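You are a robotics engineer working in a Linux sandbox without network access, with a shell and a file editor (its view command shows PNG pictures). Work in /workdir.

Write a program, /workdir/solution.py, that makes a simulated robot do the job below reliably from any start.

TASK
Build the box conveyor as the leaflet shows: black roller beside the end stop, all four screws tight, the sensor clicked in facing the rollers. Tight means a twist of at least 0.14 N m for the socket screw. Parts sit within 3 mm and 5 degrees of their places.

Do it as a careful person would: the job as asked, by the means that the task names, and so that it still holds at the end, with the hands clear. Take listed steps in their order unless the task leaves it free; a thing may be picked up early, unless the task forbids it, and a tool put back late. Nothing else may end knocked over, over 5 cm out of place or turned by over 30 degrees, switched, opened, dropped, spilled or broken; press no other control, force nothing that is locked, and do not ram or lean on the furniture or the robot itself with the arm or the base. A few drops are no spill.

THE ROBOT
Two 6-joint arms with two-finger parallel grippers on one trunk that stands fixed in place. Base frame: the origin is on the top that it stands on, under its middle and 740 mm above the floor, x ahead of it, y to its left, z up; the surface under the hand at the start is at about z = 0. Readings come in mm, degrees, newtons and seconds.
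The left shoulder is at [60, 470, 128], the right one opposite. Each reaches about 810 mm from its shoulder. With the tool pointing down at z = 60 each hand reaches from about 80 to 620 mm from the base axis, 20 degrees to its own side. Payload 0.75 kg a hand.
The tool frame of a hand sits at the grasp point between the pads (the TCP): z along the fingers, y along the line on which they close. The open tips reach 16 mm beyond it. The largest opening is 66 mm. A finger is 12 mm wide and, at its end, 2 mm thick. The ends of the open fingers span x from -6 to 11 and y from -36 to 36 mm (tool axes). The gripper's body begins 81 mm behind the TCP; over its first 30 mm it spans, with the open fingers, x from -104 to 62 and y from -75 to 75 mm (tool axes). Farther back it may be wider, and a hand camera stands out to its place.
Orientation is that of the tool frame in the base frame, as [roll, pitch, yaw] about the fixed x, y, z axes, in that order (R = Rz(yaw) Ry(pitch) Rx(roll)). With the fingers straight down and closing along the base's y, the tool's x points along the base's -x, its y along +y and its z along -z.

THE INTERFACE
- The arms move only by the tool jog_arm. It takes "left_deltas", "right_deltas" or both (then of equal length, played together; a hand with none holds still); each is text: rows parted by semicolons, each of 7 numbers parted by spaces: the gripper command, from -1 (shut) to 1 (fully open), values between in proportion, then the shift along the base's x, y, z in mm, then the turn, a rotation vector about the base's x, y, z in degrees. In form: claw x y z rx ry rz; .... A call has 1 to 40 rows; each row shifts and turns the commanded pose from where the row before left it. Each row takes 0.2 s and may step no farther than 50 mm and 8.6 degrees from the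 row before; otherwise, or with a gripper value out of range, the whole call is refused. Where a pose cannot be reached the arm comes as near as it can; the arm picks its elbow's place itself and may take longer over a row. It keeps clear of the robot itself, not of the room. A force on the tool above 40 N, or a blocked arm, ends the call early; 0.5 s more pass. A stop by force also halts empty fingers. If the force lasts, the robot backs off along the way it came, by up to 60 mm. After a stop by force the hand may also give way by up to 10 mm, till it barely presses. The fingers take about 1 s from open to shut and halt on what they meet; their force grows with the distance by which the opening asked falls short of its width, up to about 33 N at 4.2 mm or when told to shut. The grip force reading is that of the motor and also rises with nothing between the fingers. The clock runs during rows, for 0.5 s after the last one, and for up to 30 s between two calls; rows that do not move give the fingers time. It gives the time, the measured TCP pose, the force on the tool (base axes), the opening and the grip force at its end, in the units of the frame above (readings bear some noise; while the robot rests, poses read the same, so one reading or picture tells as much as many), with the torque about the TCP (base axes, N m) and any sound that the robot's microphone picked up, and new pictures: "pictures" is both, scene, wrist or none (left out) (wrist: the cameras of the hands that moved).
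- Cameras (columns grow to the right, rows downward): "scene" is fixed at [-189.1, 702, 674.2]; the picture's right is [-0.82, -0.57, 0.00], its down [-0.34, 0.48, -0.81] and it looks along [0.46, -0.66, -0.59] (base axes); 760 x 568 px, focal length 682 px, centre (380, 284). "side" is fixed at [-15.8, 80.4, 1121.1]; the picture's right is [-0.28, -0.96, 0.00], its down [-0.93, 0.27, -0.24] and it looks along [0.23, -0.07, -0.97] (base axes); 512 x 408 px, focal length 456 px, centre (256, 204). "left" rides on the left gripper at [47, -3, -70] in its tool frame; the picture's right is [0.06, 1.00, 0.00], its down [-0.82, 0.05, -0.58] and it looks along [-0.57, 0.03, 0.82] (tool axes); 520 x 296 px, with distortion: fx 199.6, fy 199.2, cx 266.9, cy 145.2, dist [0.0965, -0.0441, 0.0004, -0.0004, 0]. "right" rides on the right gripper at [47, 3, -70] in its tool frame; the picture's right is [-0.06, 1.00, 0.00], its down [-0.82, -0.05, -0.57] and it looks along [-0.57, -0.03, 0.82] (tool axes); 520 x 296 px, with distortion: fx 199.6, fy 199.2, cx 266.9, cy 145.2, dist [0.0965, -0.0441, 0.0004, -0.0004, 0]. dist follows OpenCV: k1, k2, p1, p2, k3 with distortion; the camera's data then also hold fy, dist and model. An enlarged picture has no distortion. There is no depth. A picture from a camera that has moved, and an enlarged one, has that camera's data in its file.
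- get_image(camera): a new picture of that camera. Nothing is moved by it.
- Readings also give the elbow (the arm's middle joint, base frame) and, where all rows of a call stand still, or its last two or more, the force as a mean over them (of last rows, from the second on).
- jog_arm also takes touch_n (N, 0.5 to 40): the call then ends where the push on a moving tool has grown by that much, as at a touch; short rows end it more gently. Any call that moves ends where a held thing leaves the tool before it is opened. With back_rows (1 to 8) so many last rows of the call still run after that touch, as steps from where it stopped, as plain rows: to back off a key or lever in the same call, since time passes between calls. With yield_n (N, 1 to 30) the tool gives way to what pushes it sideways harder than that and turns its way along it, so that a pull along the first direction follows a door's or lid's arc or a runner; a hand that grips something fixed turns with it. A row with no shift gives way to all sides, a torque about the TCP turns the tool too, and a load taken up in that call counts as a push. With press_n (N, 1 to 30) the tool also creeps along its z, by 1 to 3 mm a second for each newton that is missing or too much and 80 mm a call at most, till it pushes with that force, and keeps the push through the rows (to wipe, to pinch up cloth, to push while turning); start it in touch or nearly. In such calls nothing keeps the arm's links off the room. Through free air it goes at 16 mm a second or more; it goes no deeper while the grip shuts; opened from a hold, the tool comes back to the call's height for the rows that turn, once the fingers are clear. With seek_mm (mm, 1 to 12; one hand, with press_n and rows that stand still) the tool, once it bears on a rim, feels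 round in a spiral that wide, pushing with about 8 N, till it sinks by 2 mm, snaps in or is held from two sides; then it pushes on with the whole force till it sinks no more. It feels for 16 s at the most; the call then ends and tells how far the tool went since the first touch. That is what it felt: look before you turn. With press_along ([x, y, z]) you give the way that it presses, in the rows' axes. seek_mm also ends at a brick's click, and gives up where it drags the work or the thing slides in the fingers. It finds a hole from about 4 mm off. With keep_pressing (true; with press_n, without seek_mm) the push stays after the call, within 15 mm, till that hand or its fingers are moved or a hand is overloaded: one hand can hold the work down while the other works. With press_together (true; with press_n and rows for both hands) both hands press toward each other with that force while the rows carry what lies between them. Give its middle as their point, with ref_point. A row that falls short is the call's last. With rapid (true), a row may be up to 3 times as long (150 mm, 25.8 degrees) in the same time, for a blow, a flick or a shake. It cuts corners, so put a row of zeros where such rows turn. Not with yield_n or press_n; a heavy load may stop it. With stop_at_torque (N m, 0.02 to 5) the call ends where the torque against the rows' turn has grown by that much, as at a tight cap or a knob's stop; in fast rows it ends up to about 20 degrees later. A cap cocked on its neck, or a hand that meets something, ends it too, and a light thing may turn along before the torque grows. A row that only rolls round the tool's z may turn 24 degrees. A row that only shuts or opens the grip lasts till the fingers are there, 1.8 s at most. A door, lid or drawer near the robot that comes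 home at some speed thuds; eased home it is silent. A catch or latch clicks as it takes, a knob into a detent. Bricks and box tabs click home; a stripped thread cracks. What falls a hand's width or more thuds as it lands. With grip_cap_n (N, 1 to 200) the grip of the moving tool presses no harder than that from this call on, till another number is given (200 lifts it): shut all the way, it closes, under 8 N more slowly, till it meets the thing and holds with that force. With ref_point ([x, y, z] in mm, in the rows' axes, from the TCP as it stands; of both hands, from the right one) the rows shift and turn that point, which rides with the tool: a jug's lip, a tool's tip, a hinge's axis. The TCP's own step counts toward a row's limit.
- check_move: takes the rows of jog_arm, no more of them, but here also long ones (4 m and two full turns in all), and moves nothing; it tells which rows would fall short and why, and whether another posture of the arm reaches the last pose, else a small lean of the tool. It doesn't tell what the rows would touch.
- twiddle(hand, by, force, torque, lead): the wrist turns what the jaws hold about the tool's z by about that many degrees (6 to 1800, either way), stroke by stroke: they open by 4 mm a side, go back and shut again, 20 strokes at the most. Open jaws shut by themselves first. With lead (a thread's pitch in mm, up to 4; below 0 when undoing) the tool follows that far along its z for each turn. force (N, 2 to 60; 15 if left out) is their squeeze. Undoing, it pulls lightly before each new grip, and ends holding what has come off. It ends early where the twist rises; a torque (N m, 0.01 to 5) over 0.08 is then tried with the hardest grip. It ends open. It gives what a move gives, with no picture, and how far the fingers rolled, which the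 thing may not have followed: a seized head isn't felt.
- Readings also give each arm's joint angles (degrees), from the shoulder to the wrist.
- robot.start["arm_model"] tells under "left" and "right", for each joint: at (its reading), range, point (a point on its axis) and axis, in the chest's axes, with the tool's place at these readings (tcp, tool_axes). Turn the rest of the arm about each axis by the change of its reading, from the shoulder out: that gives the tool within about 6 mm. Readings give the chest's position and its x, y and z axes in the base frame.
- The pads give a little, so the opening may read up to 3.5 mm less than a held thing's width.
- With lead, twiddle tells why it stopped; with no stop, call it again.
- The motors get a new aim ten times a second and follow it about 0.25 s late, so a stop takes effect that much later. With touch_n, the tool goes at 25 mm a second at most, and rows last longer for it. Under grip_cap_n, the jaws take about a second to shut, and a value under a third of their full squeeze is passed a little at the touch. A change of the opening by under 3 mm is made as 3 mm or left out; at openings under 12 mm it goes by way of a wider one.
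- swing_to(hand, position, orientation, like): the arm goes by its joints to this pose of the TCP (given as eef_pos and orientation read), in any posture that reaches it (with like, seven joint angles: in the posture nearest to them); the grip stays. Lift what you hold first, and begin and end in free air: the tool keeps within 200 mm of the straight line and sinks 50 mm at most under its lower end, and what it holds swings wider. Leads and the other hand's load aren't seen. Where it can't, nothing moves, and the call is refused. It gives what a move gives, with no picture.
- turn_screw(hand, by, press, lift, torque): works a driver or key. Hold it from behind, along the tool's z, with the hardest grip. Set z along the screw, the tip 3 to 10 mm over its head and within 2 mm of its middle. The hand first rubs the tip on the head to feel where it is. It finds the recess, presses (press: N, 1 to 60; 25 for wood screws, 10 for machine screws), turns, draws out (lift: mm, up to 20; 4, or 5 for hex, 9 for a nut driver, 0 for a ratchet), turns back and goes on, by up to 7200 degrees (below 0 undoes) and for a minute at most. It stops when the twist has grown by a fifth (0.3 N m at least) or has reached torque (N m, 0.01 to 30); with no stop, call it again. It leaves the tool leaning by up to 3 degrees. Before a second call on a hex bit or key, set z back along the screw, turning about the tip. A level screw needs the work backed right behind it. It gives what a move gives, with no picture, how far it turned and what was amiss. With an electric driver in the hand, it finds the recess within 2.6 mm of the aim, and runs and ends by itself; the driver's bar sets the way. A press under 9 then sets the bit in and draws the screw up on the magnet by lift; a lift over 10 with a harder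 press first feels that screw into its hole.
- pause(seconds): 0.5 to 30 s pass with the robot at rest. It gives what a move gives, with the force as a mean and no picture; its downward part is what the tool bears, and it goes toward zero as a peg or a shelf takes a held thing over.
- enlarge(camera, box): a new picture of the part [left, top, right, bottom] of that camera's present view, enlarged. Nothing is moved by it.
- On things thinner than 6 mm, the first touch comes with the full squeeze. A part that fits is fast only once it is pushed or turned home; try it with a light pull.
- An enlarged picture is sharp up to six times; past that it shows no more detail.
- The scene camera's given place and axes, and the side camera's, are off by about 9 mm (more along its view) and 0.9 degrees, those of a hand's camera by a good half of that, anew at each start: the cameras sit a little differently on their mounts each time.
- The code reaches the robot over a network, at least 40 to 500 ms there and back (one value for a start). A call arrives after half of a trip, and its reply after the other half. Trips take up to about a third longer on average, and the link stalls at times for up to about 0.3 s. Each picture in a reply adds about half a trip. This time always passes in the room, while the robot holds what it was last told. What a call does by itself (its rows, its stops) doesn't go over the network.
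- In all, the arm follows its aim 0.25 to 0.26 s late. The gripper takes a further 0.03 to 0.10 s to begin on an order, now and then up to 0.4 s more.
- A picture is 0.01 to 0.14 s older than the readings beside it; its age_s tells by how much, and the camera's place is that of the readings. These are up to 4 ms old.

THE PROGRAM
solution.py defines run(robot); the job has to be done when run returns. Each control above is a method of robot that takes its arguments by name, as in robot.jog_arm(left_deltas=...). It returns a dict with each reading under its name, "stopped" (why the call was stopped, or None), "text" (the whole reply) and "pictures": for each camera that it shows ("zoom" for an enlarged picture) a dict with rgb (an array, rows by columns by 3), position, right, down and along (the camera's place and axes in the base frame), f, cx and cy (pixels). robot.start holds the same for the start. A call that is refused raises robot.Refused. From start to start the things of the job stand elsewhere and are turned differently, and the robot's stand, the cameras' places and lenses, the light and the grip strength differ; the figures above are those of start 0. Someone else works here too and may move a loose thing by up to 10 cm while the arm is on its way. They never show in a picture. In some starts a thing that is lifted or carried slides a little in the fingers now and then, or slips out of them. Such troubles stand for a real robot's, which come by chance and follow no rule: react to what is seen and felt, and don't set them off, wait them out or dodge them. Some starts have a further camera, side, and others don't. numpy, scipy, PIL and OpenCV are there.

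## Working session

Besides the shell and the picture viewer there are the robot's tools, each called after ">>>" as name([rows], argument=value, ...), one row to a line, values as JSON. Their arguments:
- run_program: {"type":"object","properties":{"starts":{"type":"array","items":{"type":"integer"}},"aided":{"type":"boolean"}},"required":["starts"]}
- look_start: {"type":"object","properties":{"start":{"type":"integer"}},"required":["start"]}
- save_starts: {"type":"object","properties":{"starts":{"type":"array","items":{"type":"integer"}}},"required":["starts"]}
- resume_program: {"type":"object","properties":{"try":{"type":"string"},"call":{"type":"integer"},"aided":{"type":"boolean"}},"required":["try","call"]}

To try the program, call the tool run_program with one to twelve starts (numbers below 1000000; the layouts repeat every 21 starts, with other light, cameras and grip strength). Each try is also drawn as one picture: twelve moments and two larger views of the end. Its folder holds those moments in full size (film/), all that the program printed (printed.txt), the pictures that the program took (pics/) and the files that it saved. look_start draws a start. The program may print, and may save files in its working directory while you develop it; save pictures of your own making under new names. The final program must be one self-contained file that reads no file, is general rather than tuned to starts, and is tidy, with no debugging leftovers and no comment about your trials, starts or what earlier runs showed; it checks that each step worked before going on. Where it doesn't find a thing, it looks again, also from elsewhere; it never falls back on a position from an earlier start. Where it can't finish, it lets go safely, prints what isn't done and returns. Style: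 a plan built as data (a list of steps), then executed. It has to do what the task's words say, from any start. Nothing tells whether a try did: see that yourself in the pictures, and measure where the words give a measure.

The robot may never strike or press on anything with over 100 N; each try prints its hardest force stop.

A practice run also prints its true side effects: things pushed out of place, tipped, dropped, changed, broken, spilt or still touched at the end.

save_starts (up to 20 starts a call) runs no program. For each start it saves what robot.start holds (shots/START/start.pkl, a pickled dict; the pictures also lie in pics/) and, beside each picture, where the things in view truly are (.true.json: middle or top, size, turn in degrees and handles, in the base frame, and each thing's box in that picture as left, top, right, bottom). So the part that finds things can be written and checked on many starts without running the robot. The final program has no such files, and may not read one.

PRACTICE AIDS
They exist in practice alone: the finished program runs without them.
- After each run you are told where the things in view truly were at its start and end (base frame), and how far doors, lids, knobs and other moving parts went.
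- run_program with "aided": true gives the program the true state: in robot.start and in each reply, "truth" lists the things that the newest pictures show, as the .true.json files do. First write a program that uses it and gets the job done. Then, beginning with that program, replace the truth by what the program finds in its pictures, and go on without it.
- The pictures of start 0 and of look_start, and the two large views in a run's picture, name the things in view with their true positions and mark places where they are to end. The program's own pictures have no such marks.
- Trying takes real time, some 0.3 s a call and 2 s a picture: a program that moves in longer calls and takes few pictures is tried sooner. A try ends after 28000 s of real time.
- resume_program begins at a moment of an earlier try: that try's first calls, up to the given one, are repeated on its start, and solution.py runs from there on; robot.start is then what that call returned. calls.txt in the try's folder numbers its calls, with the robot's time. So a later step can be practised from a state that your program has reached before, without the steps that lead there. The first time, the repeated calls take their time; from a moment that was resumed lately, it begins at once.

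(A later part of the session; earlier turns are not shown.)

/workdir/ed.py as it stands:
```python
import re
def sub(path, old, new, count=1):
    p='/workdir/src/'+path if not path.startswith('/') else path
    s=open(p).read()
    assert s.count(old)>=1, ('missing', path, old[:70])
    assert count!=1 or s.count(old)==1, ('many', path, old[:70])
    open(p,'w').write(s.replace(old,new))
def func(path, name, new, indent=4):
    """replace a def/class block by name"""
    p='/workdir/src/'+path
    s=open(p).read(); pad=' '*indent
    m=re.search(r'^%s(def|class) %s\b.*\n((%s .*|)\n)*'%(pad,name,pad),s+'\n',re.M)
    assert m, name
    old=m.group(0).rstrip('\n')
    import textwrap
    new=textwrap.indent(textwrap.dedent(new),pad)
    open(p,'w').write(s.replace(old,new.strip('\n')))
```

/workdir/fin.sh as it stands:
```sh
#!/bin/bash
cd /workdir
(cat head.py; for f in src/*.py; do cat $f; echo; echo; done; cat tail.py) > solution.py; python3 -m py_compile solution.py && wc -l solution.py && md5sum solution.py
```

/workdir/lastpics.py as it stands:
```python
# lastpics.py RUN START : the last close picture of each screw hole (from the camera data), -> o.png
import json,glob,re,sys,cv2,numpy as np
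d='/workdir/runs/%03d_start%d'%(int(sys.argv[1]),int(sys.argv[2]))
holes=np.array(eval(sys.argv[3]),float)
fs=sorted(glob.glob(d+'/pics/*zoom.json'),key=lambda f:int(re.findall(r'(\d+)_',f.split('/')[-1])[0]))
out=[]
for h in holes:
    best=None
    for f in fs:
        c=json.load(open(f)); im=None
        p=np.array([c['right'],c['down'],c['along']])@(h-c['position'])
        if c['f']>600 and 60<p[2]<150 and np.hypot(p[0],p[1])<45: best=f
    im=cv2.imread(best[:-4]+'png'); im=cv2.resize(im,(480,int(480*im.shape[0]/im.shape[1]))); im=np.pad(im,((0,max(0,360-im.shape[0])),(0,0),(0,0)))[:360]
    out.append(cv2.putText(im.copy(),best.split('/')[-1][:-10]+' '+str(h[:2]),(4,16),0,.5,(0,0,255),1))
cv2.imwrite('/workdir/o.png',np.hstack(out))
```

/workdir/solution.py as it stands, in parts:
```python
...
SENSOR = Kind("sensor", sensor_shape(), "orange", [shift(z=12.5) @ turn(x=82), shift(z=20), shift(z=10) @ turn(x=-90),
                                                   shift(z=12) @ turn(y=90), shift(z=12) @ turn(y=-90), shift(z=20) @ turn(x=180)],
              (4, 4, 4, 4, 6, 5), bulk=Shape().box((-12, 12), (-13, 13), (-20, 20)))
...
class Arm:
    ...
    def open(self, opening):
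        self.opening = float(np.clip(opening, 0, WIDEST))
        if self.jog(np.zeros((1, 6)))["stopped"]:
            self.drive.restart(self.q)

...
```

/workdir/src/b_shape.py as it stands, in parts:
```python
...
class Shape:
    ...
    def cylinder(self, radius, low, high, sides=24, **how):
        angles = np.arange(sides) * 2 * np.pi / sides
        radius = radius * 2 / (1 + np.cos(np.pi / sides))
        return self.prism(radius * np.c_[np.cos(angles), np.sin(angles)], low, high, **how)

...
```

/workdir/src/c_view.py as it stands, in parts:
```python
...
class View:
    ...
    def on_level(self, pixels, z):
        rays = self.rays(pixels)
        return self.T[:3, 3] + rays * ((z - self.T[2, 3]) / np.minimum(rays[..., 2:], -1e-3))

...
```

>>> run_program(starts=[174,158,164,149,152,159,160,163])

```text
start 174: the program ran to its end; ended at 2091 s after 1294 calls; force stops 0; side effects: none; picture: runs/057_start174/film.png
truly, at the start (base frame, mm): steel roller middle [220.0, 376.0, 17.0], turned 140.0 degrees; steel roller middle [179.0, 274.0, 22.0], turned -86.0 degrees; steel roller middle [182.0, 226.0, 22.0], turned -86.0 degrees; steel roller middle [186.0, 179.0, 22.0], turned -86.0 degrees; steel roller middle [446.0, 285.0, 22.0], turned -99.0 degrees; steel roller middle [439.0, 238.0, 22.0], turned -99.0 degrees; brake roller middle [432.0, 190.0, 22.0], turned -99.0 degrees; guide rail middle [407.0, -30.0, 19.0], turned -96.0 degrees; guide rail middle [466.0, -36.0, 19.0], turned -96.0 degrees; end stop middle [341.0, -329.0, 16.0], turned -78.0 degrees; socket screw middle [244.0, -301.0, 5.0], turned -121.0 degrees; socket screw middle [235.0, -338.0, 10.0], turned 76.0 degrees; socket screw middle [215.0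, -441.0, 18.0], turned -80.0 degrees; socket screw middle [222.0, -478.0, 18.0], turned -80.0 degrees; box sensor middle [418.0, -455.0, 11.0], turned -21.0 degrees; roller rest middle [439.0, 238.0, 14.0], turned -99.0 degrees
truly, at the end (base frame, mm): steel roller middle [253.0, -115.0, 40.0], turned -90.0 degrees; steel roller middle [253.0, -65.0, 40.0], turned -90.0 degrees; steel roller middle [252.0, -15.0, 40.0], turned -90.0 degrees; steel roller middle [254.0, -165.0, 40.0], turned -90.0 degrees; steel roller middle [253.0, 35.0, 40.0], turned 90.0 degrees; steel roller middle [253.0, 85.0, 40.0], turned 90.0 degrees; brake roller middle [253.0, -215.0, 40.0], turned 90.0 degrees; guide rail middle [322.0, -65.0, 57.0], turned 90.0 degrees; guide rail middle [184.0, -65.0, 57.0], turned -90.0 degrees; end stop middle [253.0, -255.0, 56.0], turned 90.0 degrees; socket screw middle [184.0, 60.0, 58.0], turned -134.0 degrees; socket screw middle [184.0, -190.0, 58.0], turned 32.0 degrees; socket screw middle [322.0, -190.0, 58.0], turned -55.0 degrees; socket screw middle [322.0, 60.0, 58.0], turned 105.0 degrees; box sensor middle [349.0, -90.0, 66.0], turned -90.0 degrees; hex driver middle [228.0, -520.0, 65.0], turned -80.0 degrees
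seat steel roller 2: the steel roller is not where it was
The conveyor is built.

start 158: the program ran to its end; ended at 1812 s after 1478 calls; force stops 0; side effects: none; picture: runs/057_start158/film.png
truly, at the start (base frame, mm): steel roller middle [284.0, 403.0, 18.0], turned -30.0 degrees; steel roller middle [242.0, 306.0, 22.0], turned -89.0 degrees; steel roller middle [243.0, 258.0, 22.0], turned -89.0 degrees; steel roller middle [248.0, 167.0, 18.0], turned -179.0 degrees; steel roller middle [470.0, 319.0, 18.0], turned 151.0 degrees; steel roller middle [445.0, 231.0, 22.0], turned -88.0 degrees; brake roller middle [447.0, 183.0, 22.0], turned -88.0 degrees; guide rail middle [384.0, -92.0, 14.0], turned 80.0 degrees; guide rail middle [479.0, -78.0, 19.0], turned -93.0 degrees; end stop middle [428.0, -319.0, 16.0], turned 68.0 degrees; socket screw middle [264.0, -429.0, 18.0], turned -102.0 degrees; socket screw middle [89.0, -318.0, 5.0], turned 150.0 degrees; socket screw middle [197.0, -560.0, 5.0], turned -88.0 degrees; box sensor middle [341.0, -313.0, 11.0], turned -95.0 degrees; rail rest middle [449.0, -77.0, 6.0], turned -93.0 degrees; roller rest middle [242.0, 282.0, 14.0], turned -89.0 degrees
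truly, at the end (base frame, mm): steel roller middle [252.0, -115.0, 40.0], turned -90.0 degrees; steel roller middle [253.0, 35.0, 40.0], turned -90.0 degrees; steel roller middle [254.0, -15.0, 40.0], turned 90.0 degrees; steel roller middle [254.0, -165.0, 40.0], turned -90.0 degrees; steel roller middle [252.0, -65.0, 40.0], turned -90.0 degrees; steel roller middle [253.0, 85.0, 40.0], turned 90.0 degrees; brake roller middle [253.0, -215.0, 40.0], turned 90.0 degrees; guide rail middle [184.0, -65.0, 57.0], turned -90.0 degrees; guide rail middle [322.0, -65.0, 57.0], turned -90.0 degrees; end stop middle [253.0, -255.0, 56.0], turned 90.0 degrees; socket screw middle [322.0, 60.0, 58.0], turned -140.0 degrees; socket screw middle [322.0, -190.0, 58.0], turned -86.0 degrees; socket screw middle [184.0, -190.0, 58.0], turned -31.0 degrees; socket screw middle [184.0, 60.0, 58.0], turned -136.0 degrees; box sensor middle [349.0, -90.0, 66.0], turned -90.0 degrees; hex driver middle [268.0, -526.0, 65.0], turned -103.0 degrees
seat rail 2: the left arm was stopped: stopped in row 10 (left hand): the held thing left the tool; the commanded pose is now the measured one
set the sensor: the sensor is not where it was
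The conveyor is built.

start 164: the program ran to its end; ended at 1437 s after 1269 calls; force stops 0; side effects: none; picture: runs/057_start164/film.png
truly, at the start (base frame, mm): steel roller middle [342.0, 487.0, 14.0], turned 45.0 degrees; steel roller middle [280.0, 334.0, 22.0], turned -90.0 degrees; steel roller middle [280.0, 286.0, 22.0], turned -90.0 degrees; steel roller middle [280.0, 238.0, 22.0], turned -90.0 degrees; steel roller middle [507.0, 365.0, 22.0], turned -117.0 degrees; steel roller middle [485.0, 323.0, 22.0], turned -117.0 degrees; brake roller middle [463.0, 280.0, 22.0], turned -117.0 degrees; guide rail middle [187.0, 33.0, 7.0], turned 96.0 degrees; guide rail middle [497.0, -25.0, 19.0], turned -92.0 degrees; end stop middle [409.0, -228.0, 16.0], turned -28.0 degrees; socket screw middle [172.0, -268.0, 18.0], turned -70.0 degrees; socket screw middle [185.0, -304.0, 18.0], turned -70.0 degrees; socket screw middle [198.0, -340.0, 18.0], turned -70.0 degrees; socket screw middle [197.0, -510.0, 5.0], turned 103.0 degrees; box sensor middle [499.0, -324.0, 11.0], turned 27.0 degrees; roller rest middle [280.0, 310.0, 14.0], turned -90.0 degrees
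truly, at the end (base frame, mm): steel roller middle [304.0, -115.0, 40.0], turned 90.0 degrees; steel roller middle [302.0, 85.0, 40.0], turned 90.0 degrees; steel roller middle [303.0, 35.0, 40.0], turned -90.0 degrees; steel roller middle [303.0, -15.0, 40.0], turned -90.0 degrees; steel roller middle [304.0, -65.0, 40.0], turned -90.0 degrees; steel roller middle [303.0, 135.0, 40.0], turned 90.0 degrees; brake roller middle [303.0, -165.0, 40.0], turned 90.0 degrees; guide rail middle [372.0, -15.0, 57.0], turned 90.0 degrees; guide rail middle [234.0, -15.0, 57.0], turned -90.0 degrees; end stop middle [303.0, -205.0, 56.0], turned 90.0 degrees; socket screw middle [234.0, -140.0, 58.0], turned 135.0 degrees; socket screw middle [372.0, -140.0, 58.0], turned 9.0 degrees; socket screw middle [372.0, 110.0, 58.0], turned 14.0 degrees; socket screw middle [234.0, 110.0, 58.0], turned -77.0 degrees; box sensor middle [399.0, -40.0, 66.0], turned -90.0 degrees; roller rest middle [485.0, 322.0, 14.0], turned -118.0 degrees
The conveyor is built.

start 149: the program ran to its end; ended at 1535 s after 1293 calls; force stops 0; side effects: none; picture: runs/057_start149/film.png
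truly, at the start (base frame, mm): steel roller middle [442.0, 415.0, 14.0], turned -109.0 degrees; steel roller middle [216.0, 295.0, 22.0], turned -84.0 degrees; steel roller middle [221.0, 247.0, 22.0], turned -84.0 degrees; steel roller middle [226.0, 200.0, 22.0], turned -84.0 degrees; steel roller middle [462.0, 302.0, 22.0], turned -110.0 degrees; steel roller middle [445.0, 257.0, 22.0], turned -110.0 degrees; brake roller middle [429.0, 212.0, 22.0], turned -110.0 degrees; guide rail middle [449.0, -28.0, 19.0], turned -98.0 degrees; guide rail middle [521.0, -34.0, 19.0], turned -92.0 degrees; end stop middle [469.0, -256.0, 16.0], turned -86.0 degrees; socket screw middle [310.0, -387.0, 18.0], turned -102.0 degrees; socket screw middle [302.0, -424.0, 18.0], turned -102.0 degrees; socket screw middle [199.0, -409.0, 5.0], turned 126.0 degrees; socket screw middle [213.0, -556.0, 5.0], turned 161.0 degrees; box sensor middle [479.0, -429.0, 11.0], turned 168.0 degrees; rail rest middle [491.0, -33.0, 6.0], turned -92.0 degrees
truly, at the end (base frame, mm): steel roller middle [303.0, -115.0, 40.0], turned 90.0 degrees; steel roller middle [304.0, 85.0, 40.0], turned 90.0 degrees; steel roller middle [304.0, 35.0, 40.0], turned 90.0 degrees; steel roller middle [302.0, -165.0, 40.0], turned -90.0 degrees; steel roller middle [302.0, -65.0, 40.0], turned -90.0 degrees; steel roller middle [303.0, -15.0, 40.0], turned -90.0 degrees; brake roller middle [304.0, -215.0, 40.0], turned -90.0 degrees; guide rail middle [372.0, -65.0, 57.0], turned -90.0 degrees; guide rail middle [234.0, -65.0, 57.0], turned -90.0 degrees; end stop middle [303.0, -255.0, 56.0], turned -90.0 degrees; socket screw middle [372.0, 60.0, 58.0], turned 50.0 degrees; socket screw middle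 [372.0, -190.0, 58.0], turned 31.0 degrees; socket screw middle [234.0, -190.0, 58.0], turned -151.0 degrees; socket screw middle [234.0, 60.0, 58.0], turned 117.0 degrees; box sensor middle [399.0, -90.0, 66.0], turned -90.0 degrees; hex driver middle [277.0, -540.0, 65.0], turned -102.0 degrees
set screw 3: the right hand cannot get there
The conveyor is built.

start 152: the program ran to its end; ended at 1608 s after 1245 calls; force stops 1, the hardest at 40 N; side effects: none; picture: runs/057_start152/film.png
truly, at the start (base frame, mm): steel roller middle [367.0, 495.0, 14.0], turned 81.0 degrees; steel roller middle [253.0, 324.0, 22.0], turned -93.0 degrees; steel roller middle [250.0, 277.0, 22.0], turned -93.0 degrees; steel roller middle [248.0, 229.0, 22.0], turned -93.0 degrees; steel roller middle [430.0, 294.0, 22.0], turned -102.0 degrees; steel roller middle [420.0, 247.0, 22.0], turned -102.0 degrees; brake roller middle [410.0, 200.0, 22.0], turned -102.0 degrees; guide rail middle [458.0, -49.0, 19.0], turned -88.0 degrees; guide rail middle [518.0, -46.0, 19.0], turned -88.0 degrees; end stop middle [294.0, -313.0, 16.0], turned -87.0 degrees; socket screw middle [168.0, -176.0, 18.0], turned -86.0 degrees; socket screw middle [171.0, -213.0, 18.0], turned -86.0 degrees; socket screw middle [282.0, -408.0, 5.0], turned 151.0 degrees; socket screw middle [276.0, -505.0, 5.0], turned 2.0 degrees; box sensor middle [382.0, -375.0, 11.0], turned 96.0 degrees; roller rest middle [420.0, 247.0, 14.0], turned -102.0 degrees
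truly, at the end (base frame, mm): steel roller middle [304.0, -115.0, 40.0], turned -90.0 degrees; steel roller middle [304.0, 85.0, 40.0], turned 90.0 degrees; steel roller middle [303.0, 135.0, 40.0], turned 90.0 degrees; steel roller middle [303.0, -15.0, 40.0], turned -90.0 degrees; steel roller middle [304.0, -65.0, 40.0], turned -90.0 degrees; steel roller middle [304.0, 35.0, 40.0], turned 90.0 degrees; brake roller middle [303.0, -165.0, 40.0], turned -90.0 degrees; guide rail middle [372.0, -15.0, 57.0], turned -90.0 degrees; guide rail middle [234.0, -15.0, 57.0], turned -90.0 degrees; end stop middle [303.0, -205.0, 56.0], turned 90.0 degrees; socket screw middle [372.0, 110.0, 58.0], turned -59.0 degrees; socket screw middle [372.0, -140.0, 58.0], turned 28.0 degrees; socket screw middle [234.0, -140.0, 58.0], turned -68.0 degrees; socket screw middle [234.0, 110.0, 58.0], turned -135.0 degrees; box sensor middle [399.0, -40.0, 66.0], turned -90.0 degrees; roller rest middle [420.0, 247.0, 14.0], turned -102.0 degrees
set screw 4: the screw is not where it was
set screw 4: the right arm was stopped: stopped in row 3 (right hand): the force on the tool passed its limit at 40 N (the readings are from after the stop); the commanded pose is now the measured one
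The conveyor is built.

start 159: the program ran to its end; ended at 1717 s after 1412 calls; force stops 0; side effects: none; picture: runs/057_start159/film.png
truly, at the start (base frame, mm): steel roller middle [312.0, 476.0, 14.0], turned 62.0 degrees; steel roller middle [280.0, 307.0, 22.0], turned -90.0 degrees; steel roller middle [280.0, 259.0, 22.0], turned -90.0 degrees; steel roller middle [280.0, 211.0, 22.0], turned -90.0 degrees; steel roller middle [457.0, 378.0, 22.0], turned -84.0 degrees; steel roller middle [462.0, 330.0, 22.0], turned -84.0 degrees; brake roller middle [467.0, 283.0, 22.0], turned -84.0 degrees; guide rail middle [169.0, -13.0, 7.0], turned 100.0 degrees; guide rail middle [505.0, 30.0, 19.0], turned -96.0 degrees; end stop middle [410.0, -256.0, 16.0], turned 56.0 degrees; socket screw middle [173.0, -263.0, 18.0], turned -78.0 degrees; socket screw middle [180.0, -300.0, 18.0], turned -78.0 degrees; socket screw middle [346.0, -348.0, 5.0], turned -102.0 degrees; socket screw middle [196.0, -374.0, 18.0], turned -78.0 degrees; box sensor middle [282.0, -354.0, 11.0], turned 25.0 degrees; rail rest middle [475.0, 33.0, 6.0], turned -96.0 degrees
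truly, at the end (base frame, mm): steel roller middle [303.0, -115.0, 40.0], turned 90.0 degrees; steel roller middle [303.0, -15.0, 40.0], turned 90.0 degrees; steel roller middle [303.0, 85.0, 40.0], turned 90.0 degrees; steel roller middle [303.0, 35.0, 40.0], turned -90.0 degrees; steel roller middle [302.0, -65.0, 40.0], turned -90.0 degrees; steel roller middle [302.0, 135.0, 40.0], turned -90.0 degrees; brake roller middle [303.0, -165.0, 40.0], turned -90.0 degrees; guide rail middle [372.0, -15.0, 57.0], turned -90.0 degrees; guide rail middle [234.0, -15.0, 57.0], turned -90.0 degrees; end stop middle [303.0, -205.0, 56.0], turned 90.0 degrees; socket screw middle [372.0, -140.0, 58.0], turned 17.0 degrees; socket screw middle [372.0, 110.0, 58.0], turned 76.0 degrees; socket screw middle [234.0, -140.0, 58.0], turned -151.0 degrees; socket screw middle [234.0, 110.0, 58.0], turned -5.0 degrees; box sensor middle [399.0, -40.0, 66.0], turned -90.0 degrees; roller rest middle [462.0, 329.0, 14.0], turned -84.0 degrees
set screw 3: the right arm was stopped: out of reach
The conveyor is built.

start 160: the program ran to its end; ended at 2309 s after 1383 calls; force stops 1, the hardest at 40 N; side effects: none; picture: runs/057_start160/film.png
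truly, at the start (base frame, mm): steel roller middle [472.0, 512.0, 14.0], turned -92.0 degrees; steel roller middle [282.0, 378.0, 22.0], turned -89.0 degrees; steel roller middle [283.0, 330.0, 22.0], turned -89.0 degrees; steel roller middle [283.0, 282.0, 22.0], turned -89.0 degrees; steel roller middle [468.0, 377.0, 22.0], turned -101.0 degrees; steel roller middle [459.0, 330.0, 22.0], turned -101.0 degrees; brake roller middle [451.0, 283.0, 22.0], turned -101.0 degrees; guide rail middle [434.0, 41.0, 19.0], turned -91.0 degrees; guide rail middle [494.0, 40.0, 19.0], turned -91.0 degrees; end stop middle [368.0, -201.0, 16.0], turned -71.0 degrees; socket screw middle [304.0, -136.0, 11.0], turned 34.0 degrees; socket screw middle [186.0, -126.0, 5.0], turned 119.0 degrees; socket screw middle [206.0, -317.0, 18.0], turned -95.0 degrees; socket screw middle [202.0, -355.0, 18.0], turned -95.0 degrees; box sensor middle [510.0, -283.0, 11.0], turned 168.0 degrees; roller rest middle [459.0, 330.0, 14.0], turned -101.0 degrees
truly, at the end (base frame, mm): steel roller middle [302.0, -65.0, 40.0], turned -90.0 degrees; steel roller middle [303.0, 135.0, 40.0], turned 90.0 degrees; steel roller middle [304.0, 85.0, 40.0], turned -90.0 degrees; steel roller middle [304.0, 35.0, 40.0], turned 90.0 degrees; steel roller middle [302.0, -15.0, 40.0], turned -90.0 degrees; steel roller middle [303.0, 185.0, 40.0], turned -90.0 degrees; brake roller middle [304.0, -115.0, 40.0], turned -90.0 degrees; guide rail middle [372.0, 35.0, 57.0], turned -90.0 degrees; guide rail middle [234.0, 35.0, 57.0], turned -90.0 degrees; end stop middle [303.0, -155.0, 56.0], turned -90.0 degrees; socket screw middle [372.0, 160.0, 58.0], turned -150.0 degrees; socket screw middle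 [234.0, 160.0, 58.0], turned -158.0 degrees; socket screw middle [372.0, -90.0, 58.0], turned 12.0 degrees; socket screw middle [234.0, -90.0, 58.0], turned 26.0 degrees; box sensor middle [399.0, 10.0, 66.0], turned -90.0 degrees; roller rest middle [459.0, 330.0, 14.0], turned -101.0 degrees
seat steel roller 2: the left arm was stopped: stopped in row 4 (left hand): the held thing left the tool; the commanded pose is now the measured one
click in the sensor: the left arm was stopped: stopped in row 3 (left hand): the force on the tool passed its limit at 40 N (the readings are from after the stop); the commanded pose is now the measured one
The conveyor is built.

start 163: the program ran to its end; ended at 2200 s after 1382 calls; force stops 1, the hardest at 40 N; side effects: none; picture: runs/057_start163/film.png
truly, at the start (base frame, mm): steel roller middle [412.0, 469.0, 14.0], turned -55.0 degrees; steel roller middle [239.0, 319.0, 22.0], turned -81.0 degrees; steel roller middle [247.0, 272.0, 22.0], turned -81.0 degrees; steel roller middle [290.0, 172.0, 20.0], turned -178.0 degrees; steel roller middle [511.0, 354.0, 22.0], turned -104.0 degrees; steel roller middle [499.0, 308.0, 22.0], turned -104.0 degrees; brake roller middle [487.0, 261.0, 22.0], turned -104.0 degrees; guide rail middle [447.0, -71.0, 19.0], turned -96.0 degrees; guide rail middle [507.0, -78.0, 19.0], turned -96.0 degrees; end stop middle [353.0, -330.0, 16.0], turned -75.0 degrees; socket screw middle [219.0, -311.0, 18.0], turned -85.0 degrees; socket screw middle [276.0, -249.0, 5.0], turned -171.0 degrees; socket screw middle [225.0, -386.0, 18.0], turned -85.0 degrees; socket screw middle [228.0, -424.0, 18.0], turned -85.0 degrees; box sensor middle [453.0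, -380.0, 11.0], turned -77.0 degrees; rail rest middle [477.0, -74.0, 6.0], turned -96.0 degrees
truly, at the end (base frame, mm): steel roller middle [302.0, -65.0, 40.0], turned -90.0 degrees; steel roller middle [303.0, 35.0, 40.0], turned -90.0 degrees; steel roller middle [303.0, 85.0, 40.0], turned -90.0 degrees; steel roller middle [304.0, -115.0, 40.0], turned -90.0 degrees; steel roller middle [304.0, -15.0, 40.0], turned -90.0 degrees; steel roller middle [303.0, 135.0, 40.0], turned 90.0 degrees; brake roller middle [303.0, -165.0, 40.0], turned 90.0 degrees; guide rail middle [234.0, -15.0, 57.0], turned -90.0 degrees; guide rail middle [372.0, -15.0, 57.0], turned -90.0 degrees; end stop middle [303.0, -205.0, 56.0], turned 90.0 degrees; socket screw middle [372.0, -140.0, 58.0], turned 71.0 degrees; socket screw middle [372.0, 110.0, 58.0], turned -3.0 degrees; socket screw middle [234.0, -140.0, 58.0], turned -78.0 degrees; box sensor middle [399.0, -40.0, 66.0], turned -90.0 degrees; hex driver middle [231.0, -467.0, 65.0], turned -85.0 degrees; roller rest middle [499.0, 310.0, 14.0], turned -105.0 degrees
seat steel roller 1: the steel roller is not where it was
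click in the sensor: the right arm was stopped: stopped in row 3 (right hand): the force on the tool passed its limit at 40 N (the readings are from after the stop); the commanded pose is now the measured one
The conveyor is built.
```

```bash
cd /workdir; python3 lastpics.py 57 163 "[(234,110,68)]"; grep -n "#" solution.py | cut -c1-190; awk 'length>150' solution.py | wc -l; awk '{print length}' solution.py | sort -n | tail -1; grep -nE "open\(['\"]|pickle|truth|import " solution.py; python3 - <<'E'
import ast,re
s=open('/workdir/solution.py').read(); t=ast.parse(s)
names=[n.name for n in ast.walk(t) if isinstance(n,(ast.FunctionDef,ast.ClassDef))]
names+=[x.id for n in t.body if isinstance(n,ast.Assign) for tg in n.targets for x in ast.walk(tg) if isinstance(x,ast.Name)]
print('unused:',[n for n in names if len(re.findall(r'\b'+n+r'\b',s))<2])
E
```

```text
15:# ---------------------------------------------------------------- poses
101:# ---------------------------------------------------------------- shapes
230:# ---------------------------------------------------------------- pictures
449:# ---------------------------------------------------------------- the links of an arm
530:# ---------------------------------------------------------------- what the readings miss
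621:# ---------------------------------------------------------------- the kit
622:# The frame's x runs towards the end stop, its y towards the sensor socket; its origin lies between the four screws.
806:# ---------------------------------------------------------------- a hand's camera
906:# ---------------------------------------------------------------- moving an arm
910:STIFFNESS = np.array([2.7, 2.7, 2.7, 0.4, 0.4, 0.4])  # N m per degree
1093:# ---------------------------------------------------------------- the things on the table
1097:FLOORS = (0, 16, 55)  # the table, the top of the holder, and the top of the frame
1413:# ---------------------------------------------------------------- grasps and routes
1452:    for x, roll, pitch in product((0, -15, 15, -30, 30), (0, -22, 22, -45, 45), pitches[1:-1]):  # for one that leans or stands on its edge
1458:    for pitch, (roll, width) in product((-50, -45, -40, 40, 45, 50), ((0, 20), (90, 32))):  # a fallen one is righted by way of its end
1471:    for yaw, flip, pitch in product((-62, -35, 35, 62), (0, 180), (-45, -30, 0, 30, 45)):  # a lying screw turns to fingers that come aslant
1653:        merit += -behind if kind is RAIL else behind / 3  # a rail on its edge is tipped over by dragging its top
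1694:# ---------------------------------------------------------------- the job
1696:# Places for looking, given for the left hand: x, y, z, yaw and pitch.
1704:NOTHING_TO_FIT = (ValueError, IndexError, cv2.error)  # what a fit raises if a picture offers it nothing
1705:TIGHT, HEAD = 0.14, 11.7  # the twist asked of a screw, and the opening that the fingers read on its head
1720:    # ---- moving and looking
1859:            doubt = 0.5 * (kind.length < 60) * sight @ (taken[:3, 3] - fit.T[:3, 3])  # the size of a small part says little of its distance
1865:    # ---- picking and laying down
1886:        makeshift = thing.kind is SCREW and move.spot is not None and 3 < arm.gap < 30  # any grip will do to lay it down elsewhere
2005:    # ---- fitting parts
1
156
2:import re
3:from contextlib import suppress
4:from itertools import product
6:import cv2
7:import numpy as np
8:from scipy.linalg import block_diag
9:from scipy.spatial.transform import Rotation
unused: ['run', 'on_level']
```

View /workdir/o.png

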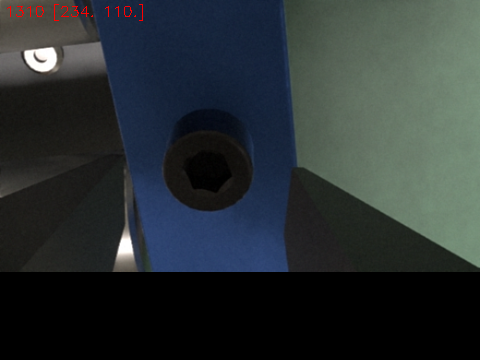

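View /workdir/runs/057_start163/film.png

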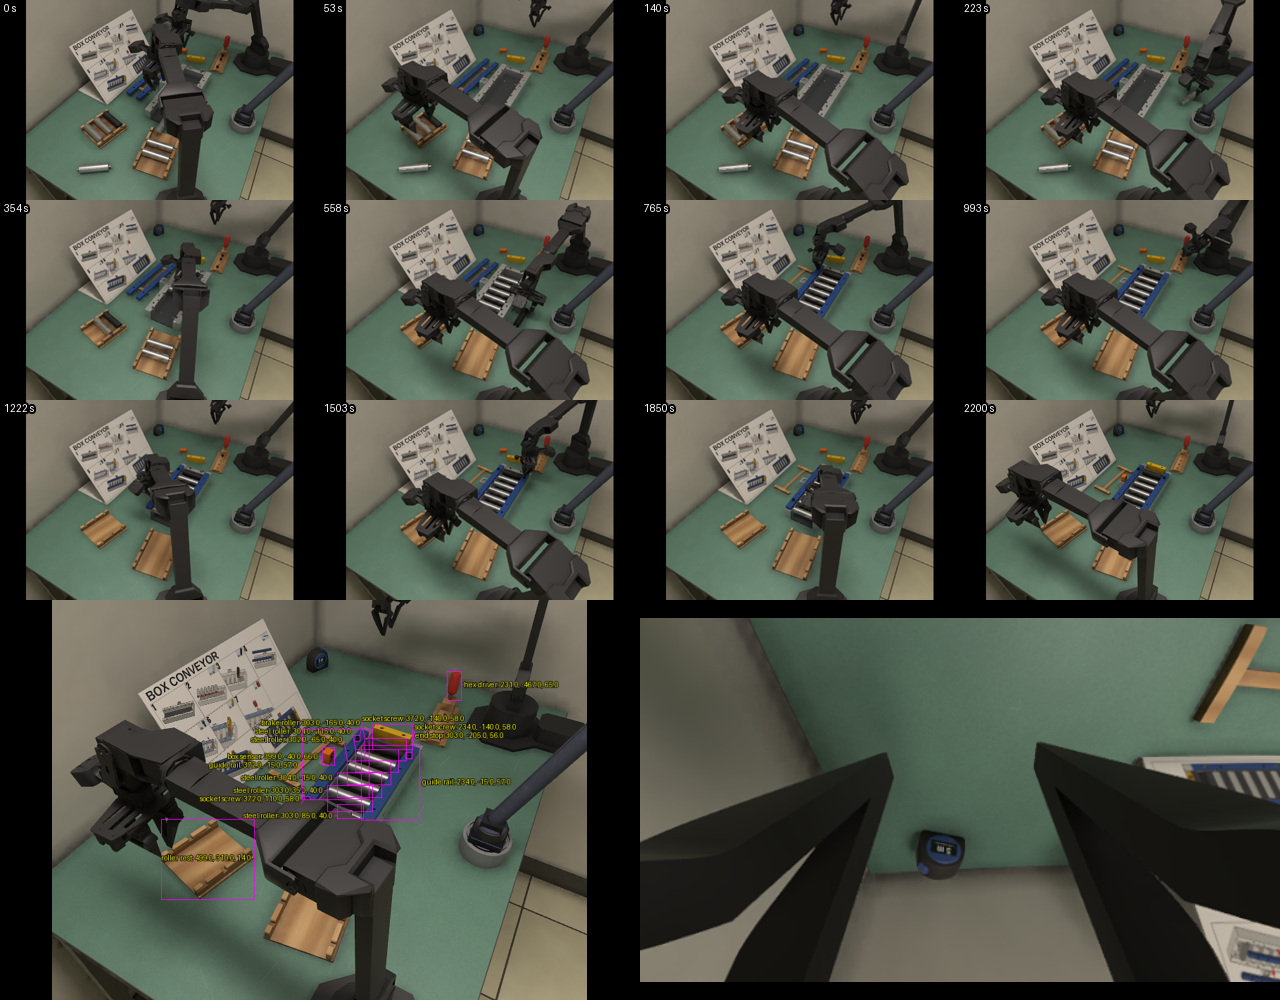

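```bash
cd /workdir && grep -n -B3 -A8 "def on_level" src/*.py; awk 'length>150 {print FILENAME": "$0}' src/*.py; python3 - <<'E'
import ast,re
s=open('/workdir/solution.py').read(); t=ast.parse(s)
attrs={x.attr for x in ast.walk(t) if isinstance(x,ast.Attribute) and isinstance(x.ctx,ast.Store)}
loads={x.attr for x in ast.walk(t) if isinstance(x,ast.Attribute) and isinstance(x.ctx,ast.Load)}
print('attrs never read',attrs-loads)
for f in [n for n in ast.walk(t) if isinstance(n,ast.FunctionDef)]:
    st={x.id for x in ast.walk(f) if isinstance(x,ast.Name) and isinstance(x.ctx,ast.Store)}|{a.arg for a in f.args.args}
    ld={x.id for x in ast.walk(f) if isinstance(x,ast.Name) and isinstance(x.ctx,ast.Load)}
    u=st-ld-{'_','self'}
    if u: print(f.name,u)
E
```

```text
src/c_view.py-37-        flat = (np.asarray(pixels, float) - self.centre) / self.f
src/c_view.py-38-        return np.concatenate([flat, np.ones(flat.shape[:-1] + (1,))], -1) @ self.T[:3, :3].T
src/c_view.py-39-
src/c_view.py:40:    def on_level(self, pixels, z):
src/c_view.py-41-        rays = self.rays(pixels)
src/c_view.py-42-        return self.T[:3, 3] + rays * ((z - self.T[2, 3]) / np.minimum(rays[..., 2:], -1e-3))
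src/c_view.py-43-
src/c_view.py-44-    def shows(self, pixels, margin=0, covered=None):
src/c_view.py-45-        (x, y), (width, height) = np.moveaxis(pixels, -1, 0), self.size - 1
src/c_view.py-46-        inside = (x >= margin) & (x <= width - margin) & (y >= margin) & (y <= height - margin)
src/c_view.py-47-        blind = self.blind if covered is None else self.blind | covered
src/c_view.py-48-        return inside & ~blind[(inside * y + 0.5).astype(int), (inside * x + 0.5).astype(int)]
src/f_parts.py:     shape = Shape().box((-11.9, 11.9), (-9.85, 9.85), (-19.8, 19.8), 1.5).cylinder(6.7, 9.85, 12.7, 16, T=shift(z=10) @ turn(x=90), creases=False, weight=2)
attrs never read set()
clear_frame {'step'}
find_things {'step'}
rest {'step'}
put_away {'step'}
```

```bash
cd /workdir && cp solution.py solution_057.py && grep -n "rays(" src/*.py; cat > e12.py <<'E'
from ed import *
sub('c_view.py','''    def on_level(self, pixels, z):
        rays = self.rays(pixels)
        return self.T[:3, 3] + rays * ((z - self.T[2, 3]) / np.minimum(rays[..., 2:], -1e-3))

''','')
sub('f_parts.py','''(-19.8, 19.8), 1.5).cylinder(6.7,''','''(-19.8, 19.8), 1.5)
    shape.cylinder(6.7,''')
E
PYTHONPATH=$PYTHONPATH:. python3 e12.py; grep -n "rays" src/*.py; sed -n '/def cylinder/,/return/p' src/b_shape.py
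```

```text
src/c_view.py:36:    def rays(self, pixels):
src/c_view.py:41:        rays = self.rays(pixels)
src/b_shape.py:101:    rays, (low, high) = points - eye, bounds(solids)
src/b_shape.py:102:    length = np.linalg.norm(rays, axis=1)
src/b_shape.py:105:    reach = towards @ rays.T / length
src/b_shape.py:109:        rate = planes[:, :3] @ rays[near].T + 1e-9
src/c_view.py:36:    def rays(self, pixels):
src/g_eye.py:49:            pixels, rays = view.project(self.points), self.points - view.T[:3, 3]
src/g_eye.py:50:            weight = view.shows(pixels, 1, view.silhouette(above, 2)) * (rays @ view.T[:3, 2] > 20) * (9e4 / (rays ** 2).sum(-1)) ** 2
    def cylinder(self, radius, low, high, sides=24, **how):
        angles = np.arange(sides) * 2 * np.pi / sides
        radius = radius * 2 / (1 + np.cos(np.pi / sides))
        return self.prism(radius * np.c_[np.cos(angles), np.sin(angles)], low, high, **how)
```

```bash
cd /workdir && cat > e13.py <<'E'
from ed import *
sub('c_view.py','''    def rays(self, pixels):
        flat = (np.asarray(pixels, float) - self.centre) / self.f
        return np.concatenate([flat, np.ones(flat.shape[:-1] + (1,))], -1) @ self.T[:3, :3].T

''','')
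E
PYTHONPATH=$PYTHONPATH:. python3 e13.py; ./fin.sh; diff solution_057.py solution.py; grep -c "\.rays\b" solution.py; python3 - <<'E'
import importlib.util, numpy as np
def load(p):
    s=importlib.util.spec_from_file_location('m',p); m=importlib.util.module_from_spec(s); s.loader.exec_module(m); return m
a,b=load('/workdir/solution_057.py'),load('/workdir/solution.py')
print(len(a.SENSOR.shape.solids),len(b.SENSOR.shape.solids),all(np.allclose(x[1],y[1]) for x,y in zip(a.SENSOR.shape.solids,b.SENSOR.shape.solids)))
E
rm -rf src_bak_058; cp -r src src_bak_058; python3 -c "print([(n,n%21) for n in (161,162,165,166,167,157,168,177)])"
```

```text
2256 solution.py
a529ce65f9df42b1b9874105b004c1ec  solution.py
265,272d264
<     def rays(self, pixels):
<         flat = (np.asarray(pixels, float) - self.centre) / self.f
<         return np.concatenate([flat, np.ones(flat.shape[:-1] + (1,))], -1) @ self.T[:3, :3].T
< 
<     def on_level(self, pixels, z):
<         rays = self.rays(pixels)
<         return self.T[:3, 3] + rays * ((z - self.T[2, 3]) / np.minimum(rays[..., 2:], -1e-3))
< 
715c707,708
<     shape = Shape().box((-11.9, 11.9), (-9.85, 9.85), (-19.8, 19.8), 1.5).cylinder(6.7, 9.85, 12.7, 16, T=shift(z=10) @ turn(x=90), creases=False, weight=2)
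---
>     shape = Shape().box((-11.9, 11.9), (-9.85, 9.85), (-19.8, 19.8), 1.5)
>     shape.cylinder(6.7, 9.85, 12.7, 16, T=shift(z=10) @ turn(x=90), creases=False, weight=2)
0
2 2 True
[(161, 14), (162, 15), (165, 18), (166, 19), (167, 20), (157, 10), (168, 0), (177, 9)]
```

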